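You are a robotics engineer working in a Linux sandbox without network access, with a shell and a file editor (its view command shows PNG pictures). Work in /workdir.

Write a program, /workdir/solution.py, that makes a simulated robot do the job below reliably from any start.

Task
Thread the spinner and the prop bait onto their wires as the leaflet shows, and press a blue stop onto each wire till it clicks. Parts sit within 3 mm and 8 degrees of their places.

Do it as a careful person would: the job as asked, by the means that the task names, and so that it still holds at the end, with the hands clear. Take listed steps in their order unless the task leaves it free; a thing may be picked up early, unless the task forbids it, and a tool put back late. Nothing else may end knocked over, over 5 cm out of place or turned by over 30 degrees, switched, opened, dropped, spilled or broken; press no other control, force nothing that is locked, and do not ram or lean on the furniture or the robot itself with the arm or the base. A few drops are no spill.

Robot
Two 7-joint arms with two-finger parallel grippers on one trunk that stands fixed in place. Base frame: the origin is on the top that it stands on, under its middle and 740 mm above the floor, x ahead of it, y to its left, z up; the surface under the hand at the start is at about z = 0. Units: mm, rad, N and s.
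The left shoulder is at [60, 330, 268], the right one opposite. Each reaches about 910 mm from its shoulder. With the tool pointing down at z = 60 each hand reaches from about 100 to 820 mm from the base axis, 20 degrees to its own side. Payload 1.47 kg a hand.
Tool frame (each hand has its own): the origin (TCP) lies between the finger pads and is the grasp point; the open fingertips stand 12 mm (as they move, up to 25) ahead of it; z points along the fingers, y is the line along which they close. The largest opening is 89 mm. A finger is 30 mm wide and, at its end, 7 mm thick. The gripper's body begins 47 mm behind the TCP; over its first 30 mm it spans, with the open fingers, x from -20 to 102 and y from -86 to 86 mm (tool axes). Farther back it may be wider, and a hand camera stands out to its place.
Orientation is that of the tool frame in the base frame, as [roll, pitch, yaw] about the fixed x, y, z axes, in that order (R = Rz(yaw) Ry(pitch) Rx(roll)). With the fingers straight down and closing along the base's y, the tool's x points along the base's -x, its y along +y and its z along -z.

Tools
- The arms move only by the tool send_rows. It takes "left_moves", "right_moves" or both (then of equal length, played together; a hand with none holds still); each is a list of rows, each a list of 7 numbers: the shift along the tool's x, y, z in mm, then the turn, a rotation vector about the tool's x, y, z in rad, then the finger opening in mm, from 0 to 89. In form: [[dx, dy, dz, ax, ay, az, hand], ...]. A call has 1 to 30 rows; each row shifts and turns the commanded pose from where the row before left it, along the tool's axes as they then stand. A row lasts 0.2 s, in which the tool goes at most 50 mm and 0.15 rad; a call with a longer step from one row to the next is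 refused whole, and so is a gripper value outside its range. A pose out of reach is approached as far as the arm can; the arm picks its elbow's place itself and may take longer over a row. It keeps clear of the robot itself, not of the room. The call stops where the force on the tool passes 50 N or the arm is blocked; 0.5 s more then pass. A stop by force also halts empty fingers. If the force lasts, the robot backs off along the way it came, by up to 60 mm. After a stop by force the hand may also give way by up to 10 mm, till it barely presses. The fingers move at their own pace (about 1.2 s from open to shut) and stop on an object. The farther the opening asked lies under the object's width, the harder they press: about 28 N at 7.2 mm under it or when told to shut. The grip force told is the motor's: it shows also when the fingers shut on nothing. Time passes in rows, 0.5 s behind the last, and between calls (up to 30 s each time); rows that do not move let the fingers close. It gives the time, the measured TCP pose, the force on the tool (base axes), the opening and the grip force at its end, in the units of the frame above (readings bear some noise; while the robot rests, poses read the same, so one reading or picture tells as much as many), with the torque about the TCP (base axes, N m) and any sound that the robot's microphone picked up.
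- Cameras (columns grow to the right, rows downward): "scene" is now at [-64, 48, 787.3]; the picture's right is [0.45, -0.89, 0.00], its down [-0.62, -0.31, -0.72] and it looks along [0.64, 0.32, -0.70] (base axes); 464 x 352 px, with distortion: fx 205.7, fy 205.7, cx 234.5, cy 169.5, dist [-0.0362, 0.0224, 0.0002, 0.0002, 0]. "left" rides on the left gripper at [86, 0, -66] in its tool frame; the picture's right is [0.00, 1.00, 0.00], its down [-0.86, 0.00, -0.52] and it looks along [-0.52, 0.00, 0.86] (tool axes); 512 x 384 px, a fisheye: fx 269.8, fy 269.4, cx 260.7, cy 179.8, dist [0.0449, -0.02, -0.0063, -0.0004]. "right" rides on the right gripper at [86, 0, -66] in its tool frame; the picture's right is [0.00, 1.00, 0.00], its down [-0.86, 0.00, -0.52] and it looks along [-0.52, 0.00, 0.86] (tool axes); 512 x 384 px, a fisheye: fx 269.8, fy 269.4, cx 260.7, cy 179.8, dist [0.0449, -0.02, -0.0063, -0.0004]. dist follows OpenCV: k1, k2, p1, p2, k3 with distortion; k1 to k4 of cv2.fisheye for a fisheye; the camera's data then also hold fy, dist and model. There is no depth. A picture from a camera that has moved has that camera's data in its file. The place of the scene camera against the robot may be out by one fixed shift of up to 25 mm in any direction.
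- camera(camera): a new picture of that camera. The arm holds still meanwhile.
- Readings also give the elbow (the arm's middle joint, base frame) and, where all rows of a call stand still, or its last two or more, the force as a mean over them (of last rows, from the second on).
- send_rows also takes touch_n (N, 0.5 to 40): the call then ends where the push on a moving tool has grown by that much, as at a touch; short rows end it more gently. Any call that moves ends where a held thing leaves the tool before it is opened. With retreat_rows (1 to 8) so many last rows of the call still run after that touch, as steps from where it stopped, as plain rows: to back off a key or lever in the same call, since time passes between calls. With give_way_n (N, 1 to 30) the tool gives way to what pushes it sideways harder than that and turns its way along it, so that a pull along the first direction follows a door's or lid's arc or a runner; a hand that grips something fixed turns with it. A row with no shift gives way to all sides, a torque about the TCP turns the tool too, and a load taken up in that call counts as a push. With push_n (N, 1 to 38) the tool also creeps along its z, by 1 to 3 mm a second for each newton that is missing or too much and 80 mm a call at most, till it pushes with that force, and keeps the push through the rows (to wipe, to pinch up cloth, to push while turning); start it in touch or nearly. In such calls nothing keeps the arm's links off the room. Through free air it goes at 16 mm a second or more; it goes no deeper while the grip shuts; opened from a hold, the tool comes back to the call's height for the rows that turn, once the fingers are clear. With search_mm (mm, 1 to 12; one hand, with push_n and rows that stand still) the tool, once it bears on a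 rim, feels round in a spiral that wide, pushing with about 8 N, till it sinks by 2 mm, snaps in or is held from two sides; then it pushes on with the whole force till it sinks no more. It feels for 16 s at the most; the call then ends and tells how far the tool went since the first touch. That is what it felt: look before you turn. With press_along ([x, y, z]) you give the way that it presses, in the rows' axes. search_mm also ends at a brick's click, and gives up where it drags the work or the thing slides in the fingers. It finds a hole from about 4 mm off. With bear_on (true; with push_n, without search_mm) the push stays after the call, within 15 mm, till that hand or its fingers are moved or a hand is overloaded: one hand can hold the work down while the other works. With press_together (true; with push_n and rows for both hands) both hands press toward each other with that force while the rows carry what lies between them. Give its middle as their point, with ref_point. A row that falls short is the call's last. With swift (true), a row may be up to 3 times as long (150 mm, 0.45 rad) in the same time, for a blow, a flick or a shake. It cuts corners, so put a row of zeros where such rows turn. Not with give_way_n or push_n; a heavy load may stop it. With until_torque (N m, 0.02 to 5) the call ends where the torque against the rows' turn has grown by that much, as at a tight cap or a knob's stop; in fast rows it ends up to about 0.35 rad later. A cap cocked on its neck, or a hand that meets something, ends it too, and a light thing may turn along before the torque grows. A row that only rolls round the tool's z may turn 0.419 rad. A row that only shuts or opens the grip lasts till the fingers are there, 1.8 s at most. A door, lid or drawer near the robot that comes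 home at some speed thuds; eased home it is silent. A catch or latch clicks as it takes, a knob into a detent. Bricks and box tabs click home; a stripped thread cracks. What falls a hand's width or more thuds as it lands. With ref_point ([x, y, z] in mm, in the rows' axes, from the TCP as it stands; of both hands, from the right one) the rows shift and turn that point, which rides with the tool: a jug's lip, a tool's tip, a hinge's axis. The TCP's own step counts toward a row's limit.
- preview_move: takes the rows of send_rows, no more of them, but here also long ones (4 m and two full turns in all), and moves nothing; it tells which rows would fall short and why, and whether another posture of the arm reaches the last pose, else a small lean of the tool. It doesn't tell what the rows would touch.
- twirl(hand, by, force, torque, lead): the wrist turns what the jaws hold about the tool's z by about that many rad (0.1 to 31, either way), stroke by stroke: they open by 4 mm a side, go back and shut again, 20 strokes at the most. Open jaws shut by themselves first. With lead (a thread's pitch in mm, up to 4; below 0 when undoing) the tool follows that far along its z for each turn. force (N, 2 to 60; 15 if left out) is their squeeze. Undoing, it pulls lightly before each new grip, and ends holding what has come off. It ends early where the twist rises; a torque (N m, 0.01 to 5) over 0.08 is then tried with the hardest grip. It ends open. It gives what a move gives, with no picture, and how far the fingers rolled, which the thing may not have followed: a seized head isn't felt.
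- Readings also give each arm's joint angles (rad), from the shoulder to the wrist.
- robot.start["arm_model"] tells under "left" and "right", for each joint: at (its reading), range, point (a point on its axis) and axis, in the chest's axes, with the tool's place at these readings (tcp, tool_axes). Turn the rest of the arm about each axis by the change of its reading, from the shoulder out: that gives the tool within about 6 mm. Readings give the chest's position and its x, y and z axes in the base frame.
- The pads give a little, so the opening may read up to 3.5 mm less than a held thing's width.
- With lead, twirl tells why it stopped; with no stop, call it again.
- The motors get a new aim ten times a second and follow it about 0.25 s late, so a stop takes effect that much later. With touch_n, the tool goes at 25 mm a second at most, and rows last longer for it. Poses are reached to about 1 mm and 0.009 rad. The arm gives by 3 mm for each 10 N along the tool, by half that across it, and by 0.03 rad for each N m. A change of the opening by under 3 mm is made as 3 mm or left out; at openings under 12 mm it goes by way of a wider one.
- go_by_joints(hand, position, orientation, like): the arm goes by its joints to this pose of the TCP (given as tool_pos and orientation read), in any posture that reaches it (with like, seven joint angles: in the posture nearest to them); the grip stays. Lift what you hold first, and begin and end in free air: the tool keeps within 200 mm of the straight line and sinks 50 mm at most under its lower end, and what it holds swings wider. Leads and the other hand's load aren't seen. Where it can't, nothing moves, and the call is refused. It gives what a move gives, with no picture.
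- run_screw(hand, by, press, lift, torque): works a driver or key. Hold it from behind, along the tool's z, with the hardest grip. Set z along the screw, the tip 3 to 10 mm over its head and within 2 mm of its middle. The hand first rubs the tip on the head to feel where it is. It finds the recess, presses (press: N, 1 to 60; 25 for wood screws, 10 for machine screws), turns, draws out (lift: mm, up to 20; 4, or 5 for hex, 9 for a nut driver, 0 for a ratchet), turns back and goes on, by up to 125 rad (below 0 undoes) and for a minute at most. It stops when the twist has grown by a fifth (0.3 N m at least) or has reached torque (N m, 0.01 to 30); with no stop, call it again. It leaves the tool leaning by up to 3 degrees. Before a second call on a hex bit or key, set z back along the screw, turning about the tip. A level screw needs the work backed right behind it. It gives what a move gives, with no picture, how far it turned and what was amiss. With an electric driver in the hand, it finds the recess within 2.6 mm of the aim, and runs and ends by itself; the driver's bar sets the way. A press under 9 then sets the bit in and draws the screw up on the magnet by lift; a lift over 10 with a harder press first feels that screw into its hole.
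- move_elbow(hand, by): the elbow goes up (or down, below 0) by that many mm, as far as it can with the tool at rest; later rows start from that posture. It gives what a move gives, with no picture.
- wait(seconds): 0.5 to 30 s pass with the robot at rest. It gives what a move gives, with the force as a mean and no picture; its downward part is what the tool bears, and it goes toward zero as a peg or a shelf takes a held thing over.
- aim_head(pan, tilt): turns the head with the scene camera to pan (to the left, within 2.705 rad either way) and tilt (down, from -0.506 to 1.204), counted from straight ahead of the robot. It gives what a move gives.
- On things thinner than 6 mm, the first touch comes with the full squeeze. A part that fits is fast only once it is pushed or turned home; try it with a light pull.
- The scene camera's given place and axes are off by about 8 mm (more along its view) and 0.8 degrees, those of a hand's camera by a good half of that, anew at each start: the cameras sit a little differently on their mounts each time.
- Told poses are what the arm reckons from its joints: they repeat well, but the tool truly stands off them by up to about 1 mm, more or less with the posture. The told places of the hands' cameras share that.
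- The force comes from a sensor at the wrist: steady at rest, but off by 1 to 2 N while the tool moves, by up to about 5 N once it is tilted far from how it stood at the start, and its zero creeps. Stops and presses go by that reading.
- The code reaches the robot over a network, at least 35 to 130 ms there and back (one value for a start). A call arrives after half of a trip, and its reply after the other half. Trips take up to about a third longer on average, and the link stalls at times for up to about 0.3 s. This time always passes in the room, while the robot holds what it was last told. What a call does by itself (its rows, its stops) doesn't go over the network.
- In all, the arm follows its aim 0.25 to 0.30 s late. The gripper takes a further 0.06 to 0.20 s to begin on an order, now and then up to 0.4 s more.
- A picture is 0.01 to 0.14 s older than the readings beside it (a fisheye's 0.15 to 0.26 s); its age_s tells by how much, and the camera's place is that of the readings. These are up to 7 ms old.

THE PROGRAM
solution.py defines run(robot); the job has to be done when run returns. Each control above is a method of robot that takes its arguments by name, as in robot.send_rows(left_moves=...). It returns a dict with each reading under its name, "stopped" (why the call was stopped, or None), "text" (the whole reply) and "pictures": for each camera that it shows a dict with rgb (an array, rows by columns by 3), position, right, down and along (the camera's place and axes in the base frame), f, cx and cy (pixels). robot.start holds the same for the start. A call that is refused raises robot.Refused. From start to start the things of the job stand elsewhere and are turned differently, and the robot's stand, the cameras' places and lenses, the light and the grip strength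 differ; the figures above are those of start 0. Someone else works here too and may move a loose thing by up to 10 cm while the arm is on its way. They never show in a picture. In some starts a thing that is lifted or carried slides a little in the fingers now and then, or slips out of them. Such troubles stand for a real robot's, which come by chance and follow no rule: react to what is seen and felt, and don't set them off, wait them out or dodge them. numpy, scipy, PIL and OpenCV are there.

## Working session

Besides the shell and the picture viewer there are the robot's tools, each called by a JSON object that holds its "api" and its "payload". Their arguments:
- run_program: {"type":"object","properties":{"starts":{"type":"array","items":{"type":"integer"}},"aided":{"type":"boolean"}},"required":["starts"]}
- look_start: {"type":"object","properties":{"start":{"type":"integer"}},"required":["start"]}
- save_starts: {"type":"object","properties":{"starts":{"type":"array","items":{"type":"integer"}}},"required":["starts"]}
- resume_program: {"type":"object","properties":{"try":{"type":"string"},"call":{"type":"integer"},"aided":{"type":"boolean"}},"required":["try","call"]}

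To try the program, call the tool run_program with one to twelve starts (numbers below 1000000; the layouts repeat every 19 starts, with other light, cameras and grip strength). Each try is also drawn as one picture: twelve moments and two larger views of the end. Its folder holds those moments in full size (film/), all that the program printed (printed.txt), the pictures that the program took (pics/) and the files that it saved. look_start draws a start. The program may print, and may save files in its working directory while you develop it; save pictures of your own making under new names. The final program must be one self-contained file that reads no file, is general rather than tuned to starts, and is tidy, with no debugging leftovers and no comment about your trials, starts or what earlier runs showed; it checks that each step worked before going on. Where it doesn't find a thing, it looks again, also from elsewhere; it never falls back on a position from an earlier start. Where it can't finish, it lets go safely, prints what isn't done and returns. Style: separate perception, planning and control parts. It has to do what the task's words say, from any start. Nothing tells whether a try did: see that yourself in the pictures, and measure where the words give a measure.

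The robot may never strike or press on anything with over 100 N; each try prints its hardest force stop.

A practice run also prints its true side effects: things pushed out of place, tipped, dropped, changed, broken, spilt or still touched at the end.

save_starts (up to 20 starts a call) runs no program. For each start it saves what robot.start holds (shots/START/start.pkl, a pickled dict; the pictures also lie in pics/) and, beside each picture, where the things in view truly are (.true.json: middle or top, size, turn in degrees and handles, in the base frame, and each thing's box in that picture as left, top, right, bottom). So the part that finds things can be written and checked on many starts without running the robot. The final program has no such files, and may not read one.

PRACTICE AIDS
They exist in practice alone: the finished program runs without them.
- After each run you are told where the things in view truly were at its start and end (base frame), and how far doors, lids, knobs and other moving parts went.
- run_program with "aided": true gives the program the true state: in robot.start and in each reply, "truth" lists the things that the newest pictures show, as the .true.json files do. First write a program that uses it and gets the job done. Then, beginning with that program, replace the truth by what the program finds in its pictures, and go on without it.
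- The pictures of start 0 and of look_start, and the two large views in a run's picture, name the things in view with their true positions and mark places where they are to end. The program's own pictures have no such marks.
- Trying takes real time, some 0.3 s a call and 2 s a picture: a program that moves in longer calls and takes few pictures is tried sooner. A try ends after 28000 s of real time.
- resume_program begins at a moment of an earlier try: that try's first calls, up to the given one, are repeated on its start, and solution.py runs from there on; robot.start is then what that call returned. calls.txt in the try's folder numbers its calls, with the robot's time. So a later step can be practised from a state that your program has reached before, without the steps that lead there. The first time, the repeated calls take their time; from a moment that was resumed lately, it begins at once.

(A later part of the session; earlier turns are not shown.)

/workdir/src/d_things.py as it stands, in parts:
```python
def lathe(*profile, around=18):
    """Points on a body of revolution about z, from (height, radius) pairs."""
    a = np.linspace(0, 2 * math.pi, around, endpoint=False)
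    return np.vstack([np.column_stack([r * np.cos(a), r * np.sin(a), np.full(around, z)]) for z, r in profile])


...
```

```bash
cd /workdir; sed -n 270,520p src/m_planner.py
```

```text
                and box_distance(grasp.held.apply(grasp.kind.skin), finger_boxes(grasp.width + 2)).min() > -0.5)

    def _ways_in(self, grasp):
        """(room, hover) for the ways to bring the open fingers round the part: straight down, or along themselves."""
        tool, opening = grasp.tool, grasp.opening
        part = Part(grasp.kind, tool @ grasp.held)
        wire = self.scene.caught_on(part)
        rise = max(35.0, part.skin[:, 2].max() + 16 - lowest_finger(tool, opening),
                   wire.tip + 12 - part.skin[:, 2].min() if wire else 0.0)
        for way in [UP] + [tool.R[:, 2] / tool.R[2, 2]] * (not grasp.threads and not wire):
            hover = tool.shifted(rise * way)
            passing = min(box_distance(tool.toward(hover, share).local(part.skin), finger_boxes(opening)).min()
                          for share in (0.15, 0.35, 0.6))
            yield min(self.way_room(tool.shifted(4 * way), hover, opening), passing + 2,
                      self.way_room(hover, raised(hover), opening) - 2), hover

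    def _approach(self, grasp, out_of_reach):
        """(cost, the grasp with its way in or None), or nothing where the hand has no room."""
        tool, opening, key = grasp.tool, grasp.opening, np.round(grasp.tool.R, 2).tobytes()
        if out_of_reach.count(key) > 1 or not self._fits(grasp):
            return None
        room, hover = next((way for way in self._ways_in(grasp) if way[0] > 1.2), (0.0, None))
        if hover is None:
            return None
        for offset in (-55 * facing(tool), 50 * tool.R[:, 1], -50 * tool.R[:, 1], 45 * UP):
            aside = hover.shifted(offset + 15 * UP)
            if min(self.way_room(raised(hover), aside, opening), self.way_room(aside, hover, opening)) > 5:
                cost, posture = self.posture((hover, aside, tool))
                if posture is not None:
                    return cost + 0.5 * max(0.0, 5.5 - room), replace(grasp, hover=hover, aside=aside, posture=posture)
                if self.posture((hover, tool))[1] is None:
                    break
        out_of_reach.append(key)
        return 0.0, None

    def at_hand(self, grasp):
        """Whether the hand hovers so near that it can go on to the grasp from where it is."""
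        distance, angle = self.tool.gap(grasp.hover)
        return (distance < 25 and angle < 0.35 and self.way_room(self.tool, grasp.hover, grasp.opening) > 1
                and np.isfinite(self.follow(self.joints[None], (grasp.hover, grasp.tool))[0]))

    def grasp(self, part, wire):
        """A grasp from which the part can be threaded, or None."""
        kind, candidates, threadings, out_of_reach = part.kind, [], {}, []
        if kind.soft and not part.upright:
            return None
        for pose in part.both_ways:
            reference = -UP if abs(part.axis[2]) < 0.6 else part.middle - self.kinematics.shoulder
            spins = azimuth_of(pose.R.T @ reference) + np.arange(24) * math.pi / 12
            for spin, lean, (rank, height) in itertools.product(
                    (0.0, math.pi) if kind.winged else spins, np.radians((10, 22, 34, 46, 58, 70, 80, 90, 100)),
                    enumerate(kind.grip_heights)):
                candidates += self._grasps(part, pose, pose.apply(height * UP), pose.R @ tool_axes(spin, lean),
                                           kind.grip_width, 4 * abs(lean - BORE_LEAN) + 0.6 * rank)

        def appraise(grasp):
            result = self._approach(grasp, out_of_reach)
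            if result is None or result[1] is None:
                return result
            key = np.round(np.append(grasp.held.R if kind.yaw_period else grasp.held.R[:, 2], grasp.pad / 40), 1)
            if key.tobytes() not in threadings:
                threadings[key.tobytes()] = self.threading(grasp, wire)
            threading, cost = threadings[key.tobytes()]
            return result[0] + cost, result[1] if threading else None

        return cheapest(candidates, appraise, 40 if kind.yaw_period else 24)[0]

    @staticmethod
    def _pinch(part, point, R):
        """Where jaws with these axes meet the part round this point: the middle, the width, and how skew they grip."""
        local = (part.skin - point) @ R
        local = local[(np.abs(local[:, 0]) < PAD_HALF_WIDTH) & (local[:, 2] < 6)]
        low, high = local[:, 1].min(), local[:, 1].max()
        a, b = local[local[:, 1] < low + 0.6].mean(0), local[local[:, 1] > high - 0.6].mean(0)
        middle = (a + b) / 2
        return point + R[:, 1] * (low + high) / 2, high - low, (norm((b - a)[::2]) + norm(middle[::2])) / (high - low)

    def shifting(self, part):
        """Any grasp that lifts the part, so that it can be set down somewhere better; or None."""
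        kind, candidates, out_of_reach = part.kind, [], []
        first = part.yaw if kind.winged else azimuth_of(part.axis) if abs(part.axis[2]) < 0.6 else self.radial(part.middle)
        points = [part.pose.apply(height * UP) for height in dict.fromkeys(kind.grip_heights + (kind.height / 2,))]
        for azimuth, lean, point in itertools.product(
                first + np.arange(24) * math.pi / 12, np.radians(range(-24, 61, 12)), points):
            R = tool_axes(azimuth, lean)
            middle, width, skew = self._pinch(part, point, R)
            if skew < 1.0 and width < 65:
                candidates += [(cost + grasp.releases()[0].min(), replace(grasp, threads=False)) for cost, grasp
                               in self._grasps(part, part.pose, middle, R, width, 4 * skew + 0.5 * abs(lean - 0.3))]
        return cheapest(candidates, lambda grasp: self._approach(grasp, out_of_reach), 18)[0]

    def free_places(self):
        """(cost, place) for open places on the bench that the arm reaches with ease."""
        shoulder = self.kinematics.shoulder * [1, 1, 0]
        places = np.array([shoulder + distance * heading(azimuth) for distance in range(380, 661, 20)
                           for azimuth in np.arange(-0.8, 0.8, 0.04)])
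        places = places[self.scene.well_on_bench(places)]
        room = np.minimum(cKDTree(self.space.coarse[:, :2]).query(places[:, :2])[0], 70)
        costs = (70 - room) / 8 + np.abs(np.linalg.norm(places - shoulder, axis=1) - 500) / 100
        chosen = []
        for i in np.argsort(costs):
            if len(chosen) < 8 and room[i] > 30 and all(norm(places[i] - other) > 40 for _, other in chosen):
                chosen.append((costs[i], places[i]))
        return chosen

    def setting_down(self, grasp):
        """A stroke that sets the held part down in the open, or None."""
        releases, candidates = sorted(zip(*grasp.releases()), key=lambda release: release[0])[:5], []
        for (place_cost, place), (cost, R, height), angle in itertools.product(
                self.free_places(), releases, np.arange(12) * math.pi / 6):
            tool, outward = Pose(height * UP, turn(UP * angle) @ R), heading(self.radial(place))
            part = Part(grasp.kind, tool @ grasp.held)
            cost += place_cost + 1.5 * (norm(tool.R[:2, 2]) - tool.R[:, 2] @ outward) - facing(tool) @ outward * 0.3
            cost += norm((place - self.tool.p)[:2]) / 400 + 0.2 * tool.gap(self.tool)[1]
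            if not part.upright:
                cost += 2 - 2 * max(pose.R[:, 2] @ outward for pose in part.both_ways)
            candidates.append((cost, tool.shifted(place - part.middle * [1, 1, 0])))

        def appraise(tool):
            if self.way_room(tool, raised(tool), grasp.opening) > 4:
                return self.stroke((tool.shifted(20 * UP), tool))
            return None

        return cheapest(candidates, appraise, 12)[0]

    # ---- threading ----

    def views_beside(self, tool, opening):
        """(grey, side, pose) for poses beside this one that see the holder; grey if no wood lies behind a held part."""
        holder, leaflet, options = self.scene.holder, self.scene.leaflet, []
        lean = min(lean_of(tool), BORE_LEAN + 0.06)
        R = tool_axes(azimuth_of(facing(tool)), lean)
        base = Pose(tool.apply(PAD_POINT) - R @ PAD_POINT + 15 * (lean_of(tool) - lean) * UP, R)
        for back, side in itertools.product((70, 45, 100, 10), (50, -50, 75, -75, 110, -110)):
            pose = base.shifted(side * R[:, 1] - (back + 120 * (lean - BORE_LEAN)) * facing(tool))
            eye, pad = pose.apply(CAMERA_MOUNT.p), pose.apply(PAD_POINT)
            behind = eye + (pad - eye) * (eye[2] - holder.TOP) / max(eye[2] - pad[2], 30)
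            options.append((bool(holder.covers(behind, 24) or (leaflet and leaflet.pose.local(behind)[1] > -24)), side, pose))
        for option in sorted(options, key=lambda option: (option[0], abs(option[1]) > 100)):
            if min(self.way_room(option[2], tool, opening), self.way_room(option[2], raised(option[2]), opening)) > 6:
                yield option

    def lookouts(self, tool, opening):
        """Two poses, to the left and to the right of this one, to see the holder from; or none."""
        options = self.views_beside(tool, opening)
        _, side, last = next(options, (None, 0, None))
        return next(((pose, last) for _, other, pose in options if side * other < 0), ())

    def low_approach(self, grasp, stroke):
        """A low way to beside the stroke, as its start, two poses to look from and one to rise to; or None."""
        if self.tool.p[2] > stroke.poses[0].p[2] - 30:
            return None
        options = sorted(self.views_beside(stroke.poses[0], grasp.opening),
                         key=lambda option: 150 * option[0] + abs(option[1]) + norm(option[2].p - self.tool.p))
        way = self.low_way(grasp, [pose for _, _, pose in options[:10]], stroke.poses)
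        return way and (way[0], way[1].toward(way[0], 55 / max(55, way[0].gap(way[1])[0])), way[1], way[2])

    def over_wires(self, grasp, wire, yaw):
        """The tool pose that holds the part over its wire, clear of both tips."""
        hang = -min(grasp.kind.outline[:, 2].min(), lowest_finger(grasp.held.inverse(), grasp.width), 0.0)
        return holding(grasp.held, self.scene.holder.on_wire(wire, PROP_BAIT.tip + hang + 16), yaw)

    def threading(self, grasp, wire):
        """(plan or None, cost) for bringing a held part down its wire."""
        kind, held, holder = grasp.kind, grasp.held, self.scene.holder
        seat, candidates = self.scene.seat(kind, wire), []
        for yaw in holder.yaw + np.arange(24) * math.pi / 12:
            askew = abs(wrap(yaw - holder.yaw, kind.yaw_period)) if kind.yaw_period else 0.0
            over = self.over_wires(grasp, wire, yaw)
            cost = 1.8 * (askew > 0.1) + 0.3 * askew + 0.7 * self.off_radial(over) + 0.3 * over.gap(grasp.tool)[1]
            candidates.append((cost, (yaw, over)))

        def appraise(candidate):
            (yaw, over), lowest = candidate, math.inf
            if not self.kinematics.may_reach(over):
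                return None
            for z in np.linspace(wire.tip + 10, seat, int((wire.tip + 10 - seat) / 4) + 2):
                tool = holding(held, holder.on_wire(wire, z), yaw)
                if self.space.palm_room(tool, grasp.opening) < 4 or min(
                        self.space.finger_room(tool, width) for width in (grasp.width, grasp.opening)) < 0.4:
                    break
                lowest = z
            lookouts = self.lookouts(over, grasp.opening) if lowest < max(seat, wire.tip - 14) + 1 else ()
            if not lookouts:
                return None
            for z in dict.fromkeys((lowest, max(lowest, wire.tip - 30))):
                cost, stroke = self.stroke((over, holding(held, holder.on_wire(wire, z), yaw)), lookouts)
                if stroke:
                    return cost + (z - seat) / (25 if kind.yaw_period else 50), Threading(yaw, z, stroke)
            return 0.0, None

        return cheapest(candidates, appraise, 20)

    def turning(self, part, by):
        """A stroke that comes down on a threaded part and turns it by that much, or as far as it can; or None."""
        kind, candidates = part.kind, []
        point, opening = part.pose.apply(kind.grip_heights[0] * UP), kind.grip_width + TURNING_SLACK
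        other_way = by - math.copysign(kind.yaw_period, by)
        for spin, lean, x, (angle, cost) in itertools.product(
                np.arange(0, 6.2, math.pi if kind.winged else math.pi / 6), np.radians((0, 15, 30, 46, 58)),
                (-10.5, 0, 10.5), ((by, 0), (other_way, abs(other_way) - abs(by)), (by / 2, 3), (by / 4, 6))):
            R, pad = part.pose.R @ tool_axes(spin, lean), np.array([x, 0, tip_reach(kind.grip_width) - 4])
            tool = Pose(point - R @ pad, R)
            grasp = Grasp(kind, tool, tool.inverse() @ part.pose, pad, kind.grip_width, opening)
            candidates.append((cost + self.off_radial(spun(tool, point, angle / 2)) * math.sin(lean), (grasp, angle)))

        def appraise(candidate):
            grasp, angle = candidate
            arc = [spun(grasp.tool, point, a) for a in np.linspace(0, angle, int(abs(angle) / 0.25) + 2)]
            if not (self._fits(grasp) and all(self.space.hand_room(tool, grasp.width) > 0.3 for tool in arc)
                    and all(self.space.palm_room(tool, opening) > 5 for tool in arc)
                    and all(self.way_room(tool, raised(tool), opening) > 2.5 for tool in (arc[0], arc[-1]))):
                return None
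            over = arc[0].shifted((PROP_BAIT.tip + 22 - lowest_finger(arc[0], opening)) * UP)
            lookouts = self.lookouts(over, opening)
            return self.stroke([over] + arc, lookouts) if lookouts else None

        return cheapest(candidates, appraise, 14)[0]

    def pressing(self, wire):
        """A stroke that brings the shut fingertips straight down on the wire's stop, or None."""
        top = self.scene.holder.on_wire(wire, PROP_BAIT.tip + STOP.height + 8 + tip_reach(0))

        def appraise(azimuth):
            over = Pose(top, tool_axes(azimuth, 0.0))
            lookouts = self.lookouts(over, 0)
            return self.stroke((over, over.shifted(-35 * UP)), lookouts) if lookouts else None

        return cheapest([(0.4 * abs(a), self.radial(top) + a) for a in np.arange(-3, 3.1, 0.5)], appraise)[0]

    # ---- looking ----

    def viewing(self, place, azimuth, slant, distance):
        """A stroke to where the camera sees the place from this far, about along the azimuth and so far off plumb."""
        def appraise(pose):
            if lowest_finger(pose, 0) < 22 or self.way_room(pose, raised(pose), 0) < 12:
                return None
            return self.stroke((pose,))

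        candidates = []
        for (swing, steeper, cost), turn_by, lean in itertools.product(
                ((0, 0, 0), (0.4, 0, 2), (-0.4, 0, 2), (0, 0.3, 3)), np.arange(-6, 6) * math.pi / 6,
                np.radians((-15, 0, 15, 31, 46, 60))):
            R = tool_axes(azimuth + swing + turn_by, lean)
            toward_camera = math.cos(slant - steeper) * UP - math.sin(slant - steeper) * heading(azimuth + swing)
            pose = Pose(place + distance * toward_camera - R @ CAMERA_MOUNT.p, R)
            x, y, z = unit((pose @ CAMERA_MOUNT).local(place))
            if z > 0.73 and -0.45 < y < (0.02 if abs(x) < 0.3 else 0.3):
                candidates.append((cost + 4 * (1 - z) + self.off_radial(pose) * math.sin(abs(lean)), pose))
        return cheapest(candidates, appraise, 12)[0]
```

```bash
cd /workdir; sed -n 1,300p src/q_job.py
```

```text
# Camera places for the survey, as distance and bearing from the left shoulder, with the hand's azimuth and lean.
SURVEY = ((470, 27, 27, 0), (560, 22, 20, 31), (715, 22, 25, 31), (785, 11, 15, 31), (660, 3, 5, 31), (530, 0, 0, 31),
          (540, -18, -15, 31), (450, -22, -25, 5), (440, 3, 0, 0))
SURVEY_HEIGHT = 340.0
SURVEY_SWAYS = (0.0, 0.2, -0.15)
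# Where to feel for the wire, ahead and to the left of where it is seen; the camera looks again before each group.
THREADING_OFFSETS = (((0, 0),), ((0, 0), (2.5, 0), (-2.5, 0)), ((0, 2.5), (0, -2.5), (5, 0), (-5, 0)),
                     ((3, 3), (-3, 3), (-3, -3), (3, -3)))
YAW_TOLERANCES = np.radians((5, 6.5, 6.5, 6.5, 6.5))
HEAVIEST_PART = 2.5         # in N, with the force reading's error
CARRYING_STRIDE = 70.0      # short hops keep the hand slow, so that a part that slips is not flung


class Job:
    def __init__(self, robot):
        self.robot = robot
        self.arm = Arm(robot, "left")
        self.scene = None
        self.first_seen = []
        self.steps_left = list(STEPS)
        self.survey_posture = None
        self.setbacks = Setbacks()
        self.carried = None

    def planner(self, but=None):
        return Planner(self.arm.kinematics, self.scene, self.arm.joints, self.setbacks, but)

    # ---- getting about ----

    def park_other_arm(self):
        other = Arm(self.robot, "right")
        x, y, _ = other.kinematics.shoulder + [270, 130, 0]
        high = raised(other.pose, 350.0)
        other.move(high, Pose(np.array([x, y, high.p[2]]), high.R))

    def rise(self):
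        if self.arm.aim.p[2] < TRAVEL_HEIGHT - 2:
            self.arm.move(raised(self.arm.aim), step=30)

    def travel(self, pose, posture):
        """Goes up, and over to travelling height above the pose. True if it got there."""
        arm, goal = self.arm, raised(pose)
        self.rise()
        if np.abs(posture - arm.joints).max() < 0.15 and arm.move(goal, step=20):
            return True
        for _ in range(3):
            route = self.planner().route(posture, CARRYING_STRIDE if self.carried else math.inf)
            if route is None:
                DBG('no route', posture, arm.joints)
                break
            refused = next((q for q in route[:-1] if not arm.swing(arm.kinematics.pose(q), q)), None)
            if refused is None:
                if arm.swing(goal, posture):
                    return True
                break
            self.setbacks.postures.append(refused)
        self.setbacks.postures.append(posture)
        return False

    def view_from(self, *way):
        self.arm.move(*way, step=30, rest=2)
        return self.arm.look()

    def views_of(self, place, directions, distance):
        """Views of a place along each of the (azimuth from the arm's, slant) directions that the arm can manage."""
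        views = []
        self.arm.move(raised(self.arm.aim), opening=0)
        for azimuth, slant in directions:
            planner = self.planner()
            stroke = planner.viewing(place, planner.radial(place) + azimuth, slant, distance)
            if stroke and self.travel(stroke.poses[0], stroke.posture):
                views.append(self.view_from(stroke.poses[0]))
        return views

    def wide_views_of(self, place):
        return self.views_of(place * [1, 1, 0], [(1.0, 0.25), (-1.0, 0.25), (0.0, 0.35)], SURVEY_HEIGHT + 20)

    def study(self, part):
        """Close views of a part from above and from all round."""
        directions = [(0.0, 0.2)] + [(azimuth, 0.85) for azimuth in (1.5, 0.5, -0.5, -1.5, math.pi)]
        return self.views_of(part.middle, directions, 190.0)

    # ---- looking round ----

    def survey_views(self, sway=0.0):
        """Views straight down over all of the bench that the arm reaches; a sway moves them all."""
        arm, poses = self.arm, []
        for distance, bearing, azimuth, lean in SURVEY:
            R = tool_axes(math.radians(azimuth) + 2 * sway, math.radians(lean))
            camera = arm.kinematics.shoulder * [1, 1, 0] + distance * heading(math.radians(bearing) + 0.4 * sway)
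            poses.append(Pose(camera + SURVEY_HEIGHT * UP - R @ CAMERA_MOUNT.p, R))
        self.rise()
        if self.scene:
            self.travel(arm.kinematics.pose(self.survey_posture), self.survey_posture)
            planner = self.planner()
            poses = [pose if planner.space.hand_room(pose, 0) > 15 else raised(pose, 320.0) for pose in poses]
        arm.move(raised(poses[0]), opening=0)
        self.survey_posture = arm.joints
        return [self.view_from(pose) for pose in poses]

    def first_survey(self):
        """Finds out how the camera sits, and what is where."""
        arm, views, finger_views = self.arm, [], []
        for sway in SURVEY_SWAYS:
            views += self.survey_views(sway)
            if not finger_views:
                arm.eye.balance(views)
                finger_views = self.finger_views(views)
                seat_camera(arm.eye, finger_views)
                views = [view.afresh() for view in views]
            self.scene = find_scene(views, finger_views)
            if self.scene:
                self.scene.loose = find_parts([kind for kind, _ in self.steps_left], views, self.scene)
                self.first_seen = list(self.scene.loose)
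                self.scene.mark_out()
                DBG_SCENE(self)
                return
        raise Unfinished("the wire holder was not found")

    def finger_views(self, survey):
        """Views of the fingers at three openings, from where the survey showed them against the lightest ground."""
        def lightness(view):
            return np.percentile(view.grey[190:300, 130:390][view.clear[190:300, 130:390] > 0], 15)

        self.arm.move(max(survey, key=lightness).tool)
        views = []
        for opening in (25, 55, 89):
            self.arm.grip(opening)
            self.arm.move(rest=1)
            views.append(self.arm.look())
        return views

    def missing(self, kind):
        """How many more loose parts of a kind the job needs than are known."""
        return sum(other is kind for other, _ in self.steps_left) - sum(part.kind is kind for part in self.scene.loose)

    def look_for(self, kind, views):
        """Adds the missing parts of this kind to the scene, as far as the views show them. True if they show any."""
        found = find_parts([kind] * self.missing(kind), views, self.scene, self.scene.loose) if views else []
        self.scene.loose += found
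        DBG('look for', kind.name, [(part.middle, part.axis) for part in found])
        return bool(found)

    def search(self, kind, near=None):
        """Looks for a missing part round where it was, all over the bench, and then at what is faintly like it."""
        scene, views = self.scene, [] if near is None else self.wide_views_of(near)
        if self.look_for(kind, views):
            return True
        missing = self.missing(kind)
        for sway in SURVEY_SWAYS:
            survey = self.survey_views(sway)
            self.follow_holder(survey)
            scene.loose = find_parts([other for other, _ in self.steps_left], survey, scene)
            DBG_SCENE(self)
            if self.missing(kind) < missing:
                return True
            views += survey
        for suspect in find_parts([kind] * 4, views, scene, scene.loose, FAINT_BELIEF):
            DBG('suspect', suspect.middle, suspect.match)
            part = find_again(suspect, self.study(suspect), scene)
            if part:
                scene.loose.append(part)
                return True
            scene.decoys.append(suspect)
        return False

    def follow_holder(self, views):
        """Brings the holder's place up to date. True if the views show it."""
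        holder = find_holder_again(self.scene, views)
        DBG('holder', holder and (holder.pose.p - self.scene.holder.pose.p).round(1), holder and round(math.degrees(wrap(holder.yaw - self.scene.holder.yaw)), 1))
        if holder:
            self.scene.holder = holder
        return holder is not None

    def holder_stayed(self, views):
        """Finds the holder again, from elsewhere if these views fail. True if they show it about where it was."""
        before = self.scene.holder
        if self.follow_holder(views):
            distance, angle = before.pose.gap(self.scene.holder.pose)
            return distance < 5 and angle < 0.06
        if not self.follow_holder(self.wide_views_of(before.pose.p)) and not self.follow_holder(self.survey_views()):
            raise Unfinished("the wire holder was not found again")
        return False

    def approach_holder(self, stroke, opening=None):
        """Goes by the stroke's lookouts. Gives the holder's small shift since it was planned, or None to plan anew."""
        arm, first, before = self.arm, stroke.lookouts[0], self.scene.holder
        low = self.carried and self.planner().low_approach(self.carried, stroke)
        distance, angle = arm.aim.gap(first)
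        close = distance < 160 and angle < 0.1 and arm.aim.p[2] > first.p[2] - 5
        DBG('low way', low and [pose.p for pose in low]) if self.carried else 0
        if low:
            views = [self.view_from(*low[:2]), self.view_from(low[2])]
        elif close or self.travel(first, stroke.posture):
            if opening is not None:
                arm.grip(opening)
            views = [self.view_from(pose) for pose in stroke.lookouts]
        else:
            return None
        if self.carried:
            self.check_grip(views)
        if not self.holder_stayed(views):
            return None
        if low and not (self.planner().can_go(low[3:] + stroke.poses) and arm.move(low[3], step=30)):
            DBG('cannot go on', arm.joints)
            self.rise()
            return None
        return self.scene.holder.pose @ before.pose.inverse()

    # ---- picking ----

    def choose(self, kind):
        """Of the loose parts of a kind, the one that is easiest to take."""
        def effort(part):
            distance = norm((part.middle - self.arm.kinematics.shoulder)[:2])
            return abs(distance - 560) + 300 * (not self.undisturbed(part)) + 150 * self.setbacks.near(part)

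        return min((part for part in self.scene.loose if part.kind is kind), key=effort, default=None)

    def undisturbed(self, part):
        """Whether the part stands where it stood at first. Any other is studied from all sides before it is taken."""
        return part.upright and part.match > 0.75 * part.kind.usual_match and not self.setbacks.near(part) and any(
            other.kind is part.kind and norm(other.middle - part.middle) < 8 for other in self.first_seen)

    def renew(self, part, views):
        """Puts what the views show of a part in its place in the scene. If it has gone, looks for it and gives None."""
        seen = find_again(part, views, self.scene)
        self.scene.loose = [other for other in self.scene.loose if other is not part] + ([seen] if seen else [])
        if seen is None:
            self.scene.decoys.append(part)
            if not self.look_for(part.kind, views[-2:]):
                self.search(part.kind, part.middle)
        return seen

    def reach_for(self, part, wire):
        """Brings the hand over the part. Gives the part as last seen and its grasp, or None to begin afresh."""
        arm, views, studied = self.arm, [], False
        for _ in range(6):
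            planner, grasp = self.planner(part), None
            if studied or self.undisturbed(part):
                grasp = planner.grasp(part, wire) or (planner.shifting(part) if studied else None)
            if grasp and views and planner.at_hand(grasp):
                return part, grasp
            DBG_GRASP(self, part, grasp)
            if grasp and self.travel(grasp.hover, grasp.posture):
                arm.grip(grasp.opening)
                views += [self.view_from(grasp.aside), self.view_from(grasp.hover)]
                DBG('posture drift', (arm.joints - planner.kinematics.solve(grasp.hover.p, grasp.hover.R, grasp.posture)[0][0]).round(2).tolist(), planner.space.arm_room(arm.joints[None]))
                if arm.pose.gap(grasp.hover)[0] > 4:
                    self.setbacks.grasps.append(grasp.tool)
            elif grasp:
                continue
            elif not studied:
                views, studied = views + self.study(part), True
            else:
                raise Unfinished("the hand finds no way to take the part")
            part = self.renew(part, views) if views else part
            if part is None:
                break
        return None

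    def lift(self, hover, unloaded):
        """Lifts what the hand holds. If that is too heavy for a part, as when its board comes along, puts it back."""
        arm, start = self.arm, self.arm.aim
        for pose in (start.toward(hover, 6 / start.gap(hover)[0]), hover):
            arm.move(pose, step=8, rest=2)
            DBG('load', (arm.force - unloaded).round(1))
            if unloaded[2] - arm.force[2] > HEAVIEST_PART:
                arm.move(start, step=4)
                return False
        return True

    def take(self, part, grasp):
        """Closes on the part and lifts it. True if the hand has got it."""
        arm, near = self.arm, grasp.hover.toward(grasp.tool, 0.3)
        arm.move(grasp.hover, step=10, opening=grasp.opening)
        placed, unloaded = arm.place(near), arm.force
        if placed and not arm.shift(grasp.tool.p - near.p, step=4.0, touch_n=4):
            DBG('touched', arm.pose.p - grasp.tool.p, arm.force)
            arm.shift(1.5 * UP)
        try:
            held = arm.pose.p[2] < grasp.tool.p[2] + 3.5 and arm.hold(*grasp.likely_openings)
            DBG('closed', arm.opening, arm.pose.p - grasp.tool.p)
            miss = (arm.pose.local(grasp.tool.apply(grasp.pad)) - grasp.pad) * [1, 0, 1]
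            if held and self.lift(grasp.hover, unloaded):
                self.scene.loose.remove(part)
                self.carried = grasp.slid(miss)
                self.check_grip([arm.look()])
                return True
            DBG('MISSED', arm.opening)
            self.setbacks.grasps.append(grasp.tool)
        except Slipped:
            pass
        arm.grip(grasp.opening)
        arm.move(grasp.hover, step=10)
        return False

    def check_grip(self, views):
```

```bash
cd /workdir; sed -n 300,570p src/q_job.py; cat hooks.py
```

```text
    def check_grip(self, views):
        """Brings the carried part's place in the fingers up to date, and sees that a stop is the right way round."""
        grasp = self.carried
        self.carried = grasp = grasp.slid(find_slide(grasp.kind, grasp.held, grasp.pad, views))
        if grasp.kind is STOP and grasp.threads:
            evidence = np.mean([bore_evidence(Part(STOP, view.tool @ grasp.held), [view]) for view in views])
            DBG('bore in hand', round(evidence, 2))
            if evidence < -0.1:
                self.carried = replace(grasp, held=Part(STOP, grasp.held).flipped, threads=False)

    def let_go(self):
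        self.arm.grip(self.carried.opening)
        self.carried = None

    def set_down(self):
        """Sets the carried part down in the open and adds it to the scene. False if the arm finds no way to."""
        arm, grasp = self.arm, self.carried
        planner = self.planner()
        stroke = planner.setting_down(grasp)
        low = stroke and planner.low_way(grasp, stroke.poses[:1], stroke.poses[1:])
        DBG('low way down', low and [pose.p for pose in low])
        if not (low and arm.move(*low[:2], step=30) or stroke and self.travel(stroke.poses[0], stroke.posture)):
            return False
        arm.move(stroke.poses[0], step=25)
        arm.move(stroke.poses[1].shifted(-2 * UP), step=2.0, touch_n=3)
        part = Part(grasp.kind, arm.pose @ grasp.held)
        DBG('set down', part.middle, part.axis)
        self.let_go()
        arm.move(stroke.poses[0].shifted(20 * UP), step=10)
        self.scene.loose.append(part)
        return True

    # ---- threading ----

    def line_up(self, wire):
        """Brings the carried part near its wire, and sees just where both are. Gives the plan, or None."""
        for _ in range(4):
            plan = self.carried.threads and self.planner().threading(self.carried, wire)[0]
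            if not plan:
                break
            DBG('thread plan', round(math.degrees(azimuth_of(facing(plan.stroke.lookouts[0])))), round(math.degrees(wrap(plan.yaw - self.scene.holder.yaw))), plan.lowest, plan.stroke.posture.round(1))
            shift = self.approach_holder(plan.stroke)
            if shift and self.carried.threads:
                return replace(plan, yaw=plan.yaw + azimuth_of(shift.R[:, 0]))
        return None

    @property
    def foot_height(self):
        return (self.arm.pose @ self.carried.held).p[2]

    def lower(self, to, step):
        """Lets the part's foot down to a height, giving way sideways. True if it got there."""
        for _ in range(4):
            before = self.foot_height
            if self.arm.shift((to - before) * UP, step=step, touch_n=6, give_way_n=1) or self.foot_height < to + 2.5:
                return True
            DBG('  stopped at', round(self.foot_height, 1), self.arm.force)
            if before - self.foot_height < 0.8:
                break
            step = 1.0
        return False

    def wriggle(self):
        """Small circles while bearing down lightly, to get past the step at the bottom of the bore's mouth."""
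        start = self.arm.aim
        circles = [start.shifted(1.5 * heading(i * math.pi / 3) - 0.2 * i * UP) for i in range(13)]
        self.arm.move(*circles, start.shifted(-2.6 * UP), touch_n=7)
        DBG('  wriggled to', round(self.foot_height, 1), self.arm.force)

    def feels_wire(self):
        """Whether a small step along the jaws' line meets the wire, as it does only within the bore."""
        arm = self.arm
        arm.move(rest=2)
        start, along = arm.aim, arm.aim.R[:, 1]
        for side in (1, -1):
            before = arm.force
            arm.move(start.shifted(2.4 * side * along), step=1.2, rest=2)
            push = (before - arm.force) @ along * side
            arm.move(start, rest=2)
            DBG('  feel', round(push, 1))
            if push > 1.3:
                return True
        return False

    def enter(self, plan, wire, offset):
        """One try at getting the wire into the bore. Leaves the part on the wire (True) or over it."""
        arm, grasp, holder = self.arm, self.carried, self.scene.holder
        over = self.planner().over_wires(grasp, wire, plan.yaw).shifted(offset)
        arm.move(over, step=20)
        if arm.place(holding(grasp.held, holder.on_wire(wire, wire.tip + 9), plan.yaw).shifted(offset)):
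            depth = wire.tip - STOP_DEPTH - 1 if grasp.kind is STOP else max(plan.lowest + 1, wire.tip - 14)
            passed = self.lower(depth, 1.0)
            if not passed and self.foot_height < wire.tip - 1.2:
                self.wriggle()
                passed = self.lower(depth, 1.0)
            DBG('enter', passed, ((arm.pose @ grasp.held).p - holder.on_wire(wire, wire.tip)).round(1), arm.force)
            inside = passed or self.foot_height < wire.tip - 4.5
            if inside and (grasp.kind is STOP or not passed):
                arm.shift(1.5 * UP)
            if inside and self.feels_wire():
                return True
        arm.shift((over.p[2] - arm.aim.p[2]) * UP, step=8)
        return False

    def thread(self, wire):
        """Threads the carried part and lets go of it. Gives the plan that it went by, or None if it still holds it."""
        arm, kind = self.arm, self.carried.kind
        arm.clicked = False
        for offsets in THREADING_OFFSETS:
            plan = self.line_up(wire)
            if plan is None:
                return None
            ahead = facing(arm.aim)
            if any(self.enter(plan, wire, x * ahead + y * np.cross(UP, ahead)) for x, y in offsets):
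                break
        else:
            return None
        seat = self.scene.seat(kind, wire)
        if kind is not STOP and self.lower(plan.lowest + 3, 4.0) and plan.lowest < seat + 1:
            arm.shift((seat - 3 - self.foot_height) * UP, step=1.0, touch_n=3, give_way_n=1)
        DBG('seated', round(self.foot_height - seat, 1), arm.force)
        clear = plan.stroke.poses[0].p[2] - arm.aim.p[2]
        self.let_go()
        arm.shift(clear * UP, step=15)
        return plan

    # ---- on the wire ----

    def views_of_stack(self, wire, height):
        return self.views_of(self.scene.holder.on_wire(wire, height), [(1.0, 0.55), (-1.0, 0.55)], 200.0)

    def sits(self, kind, wire, lookouts):
        """Whether the part is seen on its seat, from these poses or from elsewhere. If so, it joins the stack."""
        views = [self.view_from(pose) for pose in lookouts]
        for _ in range(2):
            views = views or self.views_of_stack(wire, self.scene.seat(kind, wire))
            self.follow_holder(views)
            part = find_on_wire(kind, wire, self.scene, views)
            if part:
                self.scene.stack(wire, part)
                return True
            views = []
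        return False

    def twist(self, kind, over, *arc):
        """Comes down on a threaded part, takes it along the arc as far as it follows freely, and goes back."""
        arm, above = self.arm, arc[0].shifted(min(16.0, over.p[2] - arc[0].p[2]) * UP)
        DBG('turning', round(math.degrees(azimuth_of(facing(over)))), round(math.degrees(azimuth_of(facing(arc[-1])))), round(math.degrees(lean_of(over))))
        if (arm.place(over, step=20) and arm.shift(above.p - over.p, step=5.0, touch_n=4)
                and arm.place(above) and arm.shift(arc[0].p - above.p, step=3.0, touch_n=3)):
            arm.grip(0)
            DBG('  holds', arm.opening, arm.force)
            bias = arm.aim.p - arc[0].p
            arm.move(*[pose.shifted(bias + 0.8 * UP) for pose in arc], step=2.0, touch_n=4)
            DBG('  turned', arm.pose.gap(arc[-1]), arm.force)
            arm.grip(kind.grip_width + TURNING_SLACK)
        arm.move(raised(arm.aim, over.p[2]), step=12)
        reached = min(range(len(arc)), key=lambda i: arm.aim.gap(arc[i])[1])
        arm.move(*[raised(pose, over.p[2]) for pose in arc[reached::-1]])

    def straighten(self, wire):
        """Turns the top part about its wire until it points as the leaflet shows."""
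        arm, stack = self.arm, self.scene.stacks[wire]
        for tolerance in YAW_TOLERANCES:
            top = stack[-1]
            askew = wrap(top.yaw, top.kind.yaw_period)
            DBG('askew', round(math.degrees(askew), 1))
            stroke = abs(askew) > tolerance and self.planner(top).turning(self.scene.threaded([wire])[-1], -askew)
            if not stroke:
                return
            shift = self.approach_holder(stroke, top.kind.grip_width + TURNING_SLACK)
            if shift:
                self.twist(top.kind, *[shift @ pose for pose in stroke.poses])
                stack.pop()
                if not self.sits(top.kind, wire, stroke.lookouts):
                    stack.append(top)

    def press_stop(self, wire):
        """Presses the stop with the shut fingertips, harder step by step. True if it clicks."""
        arm, stroke = self.arm, self.planner().pressing(wire)
        shift = stroke and self.approach_holder(stroke, 0)
        if not shift:
            return False
        over = shift @ stroke.poses[0]
        top = self.scene.holder.on_wire(wire, wire.tip - STOP_DEPTH + STOP.height + tip_reach(0))
        arm.move(over, step=20)
        arm.place(Pose(top + 9 * UP, over.R))
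        arm.clicked, free = False, arm.force[2]
        arm.shift(-14 * UP, step=1.0, touch_n=5)
        DBG('press touch', arm.pose.p - top, arm.force)
        for _ in range(12):
            if arm.clicked or arm.force[2] - free > 33 or arm.pose.p[2] < top[2] - 4:
                break
            arm.shift(-1.5 * UP, rest=2)
            DBG('press', arm.pose.p - top, arm.force)
        arm.move(over, step=6)
        return arm.clicked

    # ---- the steps ----

    def bring(self, kind, wire):
        """One try at getting a part of this kind onto the wire. True if it sits there."""
        part = self.choose(kind)
        if part is None:
            if not self.search(kind):
                raise Unfinished("the part was not found")
            return False
        reached = self.reach_for(part, wire)
        if not reached or not self.take(*reached):
            return False
        try:
            plan = self.thread(wire)
            if not plan:
                self.setbacks.grasps.append(self.carried.tool)
                if not self.set_down():
                    raise Unfinished("the part could neither be threaded nor set down")
                return False
        except Slipped:
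            place = self.arm.pose.p
            self.let_go()
            self.rise()
            if norm((place - self.scene.holder.on_wire(wire, 0))[:2]) < 35 and self.sits(kind, wire, ()):
                return True
            self.search(kind, place)
            return False
        if not self.sits(kind, wire, plan.stroke.lookouts):
            if self.search(kind, self.scene.holder.on_wire(wire, 0)):
                return False
            # The wire was felt in its bore, and it lies nowhere else.
            self.scene.stack(wire, self.scene.seated(kind, wire, plan.yaw))
        return True

    def do_step(self, kind, wire):
        self.setbacks.postures.clear()
        if not any(self.bring(kind, wire) for _ in range(12)):
            raise Unfinished("the part could not be brought onto its wire")
        if kind.yaw_period:
            self.straighten(wire)
        if kind is STOP and not (self.arm.clicked or any(self.press_stop(wire) for _ in range(4))):
            raise Unfinished("the stop did not click")

    def wind_up(self):
        """Leaves the hand empty and clear of everything."""
        try:
            if self.carried and not self.set_down():
                self.let_go()
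        except Slipped:
            self.let_go()
        self.rise()

    def run(self):
        try:
            self.park_other_arm()
            self.first_survey()
            while self.steps_left:
                DBG('=====', self.steps_left[0][0].name, self.steps_left[0][1].name, self.arm.reading["time"])
                self.do_step(*self.steps_left[0])
                self.steps_left.pop(0)
            print("Both lures are threaded, and both stops clicked.")
        except (Unfinished, Slipped, self.robot.Refused) as reason:
            left = ", ".join(f"{kind.name} on the {wire.name}" for kind, wire in self.steps_left)
            print(f"Not done: {left}. Stopped because {reason}.")
        self.wind_up()


def run(robot):
    Job(robot).run()
"""development hooks: DBG lines in the sources are stripped from the final file"""
np.set_printoptions(precision=1,suppress=True,linewidth=220)
CALLS=[]; LOG=[]; VIEWS=[]; STATE={}
def DBG(*a):
    LOG.append(' '.join(str(x) for x in a))
    if STATE.get('file'): STATE['file'].write(f"[{STATE.get('calls',0)}] "+LOG[-1]+'\n'); STATE['file'].flush()
    elif STATE.get('echo'): print(LOG[-1])
def DBG_VIEW(v):
    VIEWS.append(dict(pic=v.picture,tool=(v.tool.p,v.tool.R),opening=v.opening,mount=(v.eye.mount.p,v.eye.mount.R),gains=v.eye.gains,truth=STATE.get('truth'),call=STATE.get('calls')))
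    DBG('view',len(VIEWS)-1)
def DBG_SCENE(job):
    s=job.scene; m=CAMERA_MOUNT.inverse()@job.arm.eye.mount
    DBG('mount',m.p,rotvec_of(m.R)*1000,'holder',s.holder.pose.p,round(math.degrees(s.holder.yaw),1),'boards',len(s.boards),s.other_board is not None,s.leaflet is not None)
    DBG([(p.kind.name,p.middle.round().tolist(),round(p.axis[2].item(),1)) for p in s.loose])
def DBG_GRASP(job,part,g):
    if g is None: DBG('no grasp',part.middle,part.axis); return
    DBG('grasp',part.middle,'az',round(math.degrees(azimuth_of(facing(g.tool)))),'lean',round(math.degrees(math.asin(g.tool.R[2,0]))),'Lt',round(math.degrees(angle_between(g.held.R[:,2],-UP))),'pad',g.pad,'z',round(g.held.local(g.pad)[2]),'' if g.threads else 'SHIFT','op',g.opening,g.posture)
def DBG_TRUTH(job,kind,held,wire): pass
class Spy:
    def __init__(s,r): s._r=r; s.start=r.start; s.Refused=r.Refused
    def __getattr__(s,n):
        f=getattr(s._r,n)
        def g(**k):
            try: r=f(**k)
            except s.Refused as e: DBG('REFUSED',n,e); raise
            STATE['calls']=STATE.get('calls',0)+1
            CALLS.append((n,k,{a:b for a,b in r.items() if a not in('pictures','truth','arm_model')}))
            if n=='camera': STATE['truth']=r.get('truth')
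            return r
        return g
def dev_run(robot,main):
    STATE['file']=open('dbg.txt','w'); t=time.time(); DBG(os.getcwd())
    if os.path.exists('/workdir/tmp/INJECT'): with_drops(float(open('/workdir/tmp/INJECT').read()))
    try: main(Spy(robot))
    finally:
        DBG('real time',round(time.time()-t)); pickle.dump(VIEWS,open('views.pkl','wb')); pickle.dump(CALLS,open('calls.pkl','wb'))
def DBG_SLIDE(kind,slides,score):
    i=score.argmax(); far=np.abs(slides-slides[i])>1.6; STATE['slide']=(slides,score)
    DBG('in hand',round(slides[i],1),'score',round(score[i]),'next',round(score[far].max()))
def with_drops(chance):
    """practice: lets parts fall on purpose, and goes on after a step that fails"""
    import traceback,random
    take,do_step=Job.take,Job.do_step; rng=random.Random(); plan={}
    def take2(self,part,grasp):
        ok=take(self,part,grasp)
        if ok and plan.pop('due',False): plan['in']=rng.choice([0,1,1,1,2,2,2,3,3,4,5,6,7,8])
        return ok
    def wrapped(f):
        def g(self,*a,**k):
            if self.held_width and 'in' in plan:
                plan['in']-=1
                if plan['in']<0:
                    del plan['in']; DBG('INJECT',self.pose.p); w=self.held_width
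                    self._note(self.robot.send_rows(left_moves=[[0.]*6+[w+10.]])); self._note(self.robot.send_rows(left_moves=[[0.]*7]))
            return f(self,*a,**k)
        return g
    def do2(self,kind,wire):
        plan.clear(); plan['due']=rng.random()<(0.9 if kind.winged else chance)
        try: do_step(self,kind,wire)
        except Exception as e:
            DBG('FAILED STEP',kind.name,repr(e) if isinstance(e,Unfinished) else traceback.format_exc()); plan.clear(); self.wind_up()
    Job.take,Job.do_step,Arm.move,Arm.swing=take2,do2,wrapped(Arm.move),wrapped(Arm.swing)
```

```bash
cd /workdir; cat tmp/t53.py; cat rl.py; cat tmp/ed.py; cat tmp/pl1.py; cat tmp/blk.sh; cat tmp/t30.py
```

```text
exec(open('/workdir/rl.py').read()); import re
sets=[]
for run,last,n in (('023_start7',179,6),('023_start7',125,4),('023_start7',324,5),('022_start8',345,6),('022_start17',192,6),('023_start18',73,2),('023_start2',None,2),('023_start3',None,2),('023_start9',None,2),('023_start14',None,2),('023_start18',131,3)):
    V=rviews(run)
    if last is None: last=int(re.search(r'\[(\d+)\] again skirt',open(f'runs/{run}/dbg.txt').read()).group(1))
    vs=[v for v in V if v.call<=last][-n:]; t=[t for v in vs for t in v.truth if 'skirt' in t['name']][-1]; sets.append((run,vs,t))
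for name,pieces,marks in (('now',SKIRT.pieces,SKIRT.marks),
   ('a',(lathe((3,12.8),(13,12.0),(23,10.0),(31,7.4)),lathe((0,4),(6,4))),(lathe((31,6.6),(42,6.6)),)),
   ('b',(lathe((2.5,12.6),(12,12.0),(22,10.0),(30,7.4)),lathe((0,4),(6,4))),(lathe((30,6.9),(42,6.9)),)),
   ('c',(lathe((4,12.6),(14,11.8),(24,9.8),(31.5,7.2)),lathe((0,4),(6,4))),(lathe((31.5,6.9),(42,6.9)),))):
    k=replace(SKIRT,pieces=pieces,marks=marks); out=[]
    for run,vs,t in sets:
        c=np.array(t['centre']); P=[Patch(v,k,c) for v in vs]; P=[p for p in P if len(p.pixels)>20]
        f=fit_hanging(k,P,c-5*UP) if c[2]>100 else fit_resting(k,P,c)
        d=f.middle-c; out.append(f"{t['tilt']}/{round(math.degrees(math.acos(f.axis[2])))} ax{d@f.axis:+.1f} lat{norm(d-(d@f.axis)*f.axis):.1f} {f.match:.2f} {f.cost:.0f}")
    print(name,' | '.join(out),flush=True)
"""replays: views of a run"""
exec(open('/workdir/view.py').read())
np.set_printoptions(precision=2,suppress=True,linewidth=200)
def rviews(run):
    L=load(f'/workdir/runs/{run}/views.pkl'); e=L[-1]; eye=Eye(Pose(*e['mount']),e['gains']); V=[]
    for e in L:
        v=View(e['pic'],Pose(*e['tool']),e['opening'],eye); v.truth=e['truth']; v.call=e['call']; V.append(v)
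    return V
def kin(s):
    d=load(f'/workdir/shots/{s%19}/start.pkl'); return Kinematics(d['arm_model']['left'],Pose(np.array(d['chest position']),np.array(d['chest axes']).T))
def crop(im,c,r):
    return cv2.getRectSubPix(im.astype(np.float32),(2*r,2*r),(float(c[0]),float(c[1])))
def rscene(run,V=None):
    V=V or rviews(run); f=f'/workdir/runs/{run}/scene.pkl'
    sc=find_scene(V[:8],[]); sc.loose=find_parts([k for k,w in STEPS],V[:8],sc); sc.mark_out(); return sc
class Ed:
    def __init__(s,p): s.p='/workdir/src/'+p if '/' not in p else p; s.s=open(s.p).read()
    def rep(s,a,b):
        assert s.s.count(a)==1,(a,s.s.count(a)); s.s=s.s.replace(a,b); return s
    def between(s,a,b,new):
        assert s.s.count(a)==1,(a,s.s.count(a)); i=s.s.index(a); j=s.s.index(b,i); s.s=s.s[:i]+new+s.s[j:]; return s
    def __enter__(s): return s
    def __exit__(s,t,*a):
        if t is None: open(s.p,'w').write(s.s)
exec(open('/workdir/rl.py').read()); np.set_printoptions(precision=1)
deg=lambda a:round(math.degrees(a))
for run in sys.argv[1:]:
    s=int(run.split('start')[1]); sc=rscene(run); K=kin(s); q=np.array(load(f'shots/{s%19}/start.pkl')['left_joint angles'])
    q=K.solve(raised(K.pose(q)).p,K.pose(q).R,q)[0][0]; SB=Setbacks()
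    print('start',s,deg(sc.holder.yaw))
    for kind,wire in STEPS:
        p=[p for p in sc.loose if p.kind is kind][0]; t0=time.time(); P=Planner(K,sc,q,SB,p); g=P.grasp(p,wire); print('%14s'%kind.name,end=' '); sc.loose.remove(p); yaw=0
        if g:
            r=P.route(g.posture,math.inf); t1=time.time(); q=K.solve(g.hover.p,g.hover.R,g.posture)[0][0]; P=Planner(K,sc,q,SB); th,c=P.threading(g,wire); t2=time.time(); low=P.low_approach(g,th.stroke); t3=time.time(); yaw=th.yaw-sc.holder.yaw
            print('az',deg(azimuth_of(facing(g.tool))),'->',deg(azimuth_of(facing(th.stroke.lookouts[0]))),'yaw',deg(wrap(yaw)),'c',round(c,1),'t',round(t1-t0,1),round(t2-t1,1),round(t3-t2,1),'hops',r is not None and len(r),'low',low and (round(low[0].p[2]),round(low[2].p[2]),round(low[0].gap(low[2])[0]),round(P.follow(q[None],tuple(in_steps((P.tool,*low,*th.stroke.poses),60,0.3)))[0],1))); q=th.stroke.posture
        else: print('no grasp')
        sc.stacks[wire].append(Part(kind,Pose(np.array([wire.offset,0,sc.seat(kind,wire)]),turn(UP*yaw))))
#!/bin/bash
# blk.sh RUN stepnumber(1..) [maxlines]
awk -v n=$2 '/=====/{k++} k==n' runs/$1/dbg.txt | grep -vE "^\[[0-9]+\] (view|support|posture drift|settled|  feel|holder \[ ?-?0\.)" | cut -c1-${4:-190} | head -${3:-60}
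exec(open('/workdir/rl.py').read()); np.set_printoptions(precision=1)
NAME={'propeller':'lure propeller','skirt':'lure skirt','striped body':'striped lure body','head':'lure head','stop':'wire stop'}
for run in sys.argv[1:]:
    V=rviews(run); sc=rscene(run,V); T={}
    for v in V[:8]:
        for t in v.truth or []: T[(t['name'],tuple(np.round(t['centre'])))]=t
    out=[]
    for kind in KINDS:
        ts=[t for t in T.values() if t['name']==NAME.get(kind.name,kind.name)]; ps=[p for p in sc.loose if p.kind is kind]
        need=sum(k is kind for k,w in STEPS)
        if len(ps)<need: out.append(f'{kind.name} MISSING truth {[(t["centre"],t.get("tilt")) for t in ts]}')
        for p in ps:
            t=min(ts,key=lambda t:norm(p.middle-t['centre']),default=None)
            if t is None or norm((p.middle-t['centre'])[:2])>6 or not p.upright or (t.get('tilt') or 0)>30: out.append(f'{kind.name} {p.middle} ax {p.axis[2]:.1f} truth {t and (t["centre"],t.get("tilt"))}')
    print(run,out)
```

```bash
cd /workdir; python - <<'E'
s=open('tmp/t53.py').read()
i=s.index("for name,pieces,marks in"); j=s.index("    k=replace")
s=s[:i]+'''for name,pieces,marks in (('now',SKIRT.pieces,SKIRT.marks),
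   ('a',(lathe((3,12.8),(13,12.0),(23,10.0),(31,7.4)),lathe((0,4),(6,4))),(lathe((31,6.6),(42,6.6)),)),
   ('d',(lathe((0,4),(3,12.8),(13,12.0),(23,10.0),(31,7.4)),),(lathe((31,6.6),(42,6.6)),)),
   ('e',(lathe((0,4),(3.5,12.8),(13,12.0),(23,10.0),(31,7.4)),),(lathe((31,6.6),(42,6.6)),))):
'''+s[j:]
open('tmp/t54.py','w').write(s)
E
time python tmp/t54.py
```

```text
now 99/100 ax+2.0 lat0.9 0.91 254 | 81/80 ax+2.0 lat1.7 0.89 164 | 138/144 ax+2.9 lat0.4 0.87 1812 | 0/1 ax+2.5 lat1.3 0.89 280 | 99/100 ax+1.9 lat0.9 0.89 311 | 0/0 ax+1.9 lat0.9 0.77 55 | 0/0 ax+4.2 lat0.5 0.73 64 | 0/1 ax+0.6 lat1.0 0.69 37 | 0/1 ax+3.2 lat0.5 0.80 61 | 0/1 ax+2.7 lat0.7 0.74 59 | 19/19 ax+1.7 lat0.6 0.88 818
a 99/100 ax+0.2 lat0.9 0.91 207 | 81/82 ax+0.4 lat1.7 0.87 130 | 138/142 ax+0.6 lat0.6 0.89 1395 | 0/2 ax+0.9 lat1.2 0.90 297 | 99/100 ax+0.2 lat0.9 0.90 243 | 0/0 ax+0.9 lat0.8 0.77 60 | 0/0 ax+3.4 lat0.5 0.72 70 | 0/1 ax+0.3 lat1.0 0.67 43 | 0/1 ax+1.7 lat0.5 0.80 65 | 0/1 ax+1.7 lat0.6 0.74 64 | 19/22 ax-0.3 lat0.5 0.89 744
d 99/100 ax+0.2 lat0.9 0.91 208 | 81/83 ax+0.7 lat1.8 0.88 129 | 138/87 ax+10.4 lat3.8 0.78 1688 | 0/2 ax+0.9 lat1.2 0.90 297 | 99/100 ax+0.4 lat0.9 0.90 246 | 0/0 ax+0.9 lat0.8 0.77 60 | 0/0 ax+3.4 lat0.5 0.72 70 | 0/1 ax+0.5 lat1.0 0.67 43 | 0/1 ax+1.7 lat0.5 0.80 65 | 0/1 ax+1.8 lat0.6 0.74 64 | 19/22 ax-0.3 lat0.5 0.89 744
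e 99/100 ax+0.1 lat0.8 0.90 207 | 81/83 ax+0.6 lat1.9 0.88 128 | 138/87 ax+10.3 lat3.7 0.79 1677 | 0/2 ax+0.7 lat1.2 0.90 308 | 99/100 ax+0.2 lat0.9 0.90 252 | 0/1 ax+0.8 lat0.8 0.77 61 | 0/0 ax+3.3 lat0.5 0.72 70 | 0/1 ax+0.4 lat1.0 0.67 43 | 0/1 ax+2.2 lat0.6 0.80 64 | 0/1 ax+1.7 lat0.6 0.74 65 | 19/22 ax-0.5 lat0.5 0.89 738
real	0m10.437s
user	0m16.743s
sys	0m0.563s
```

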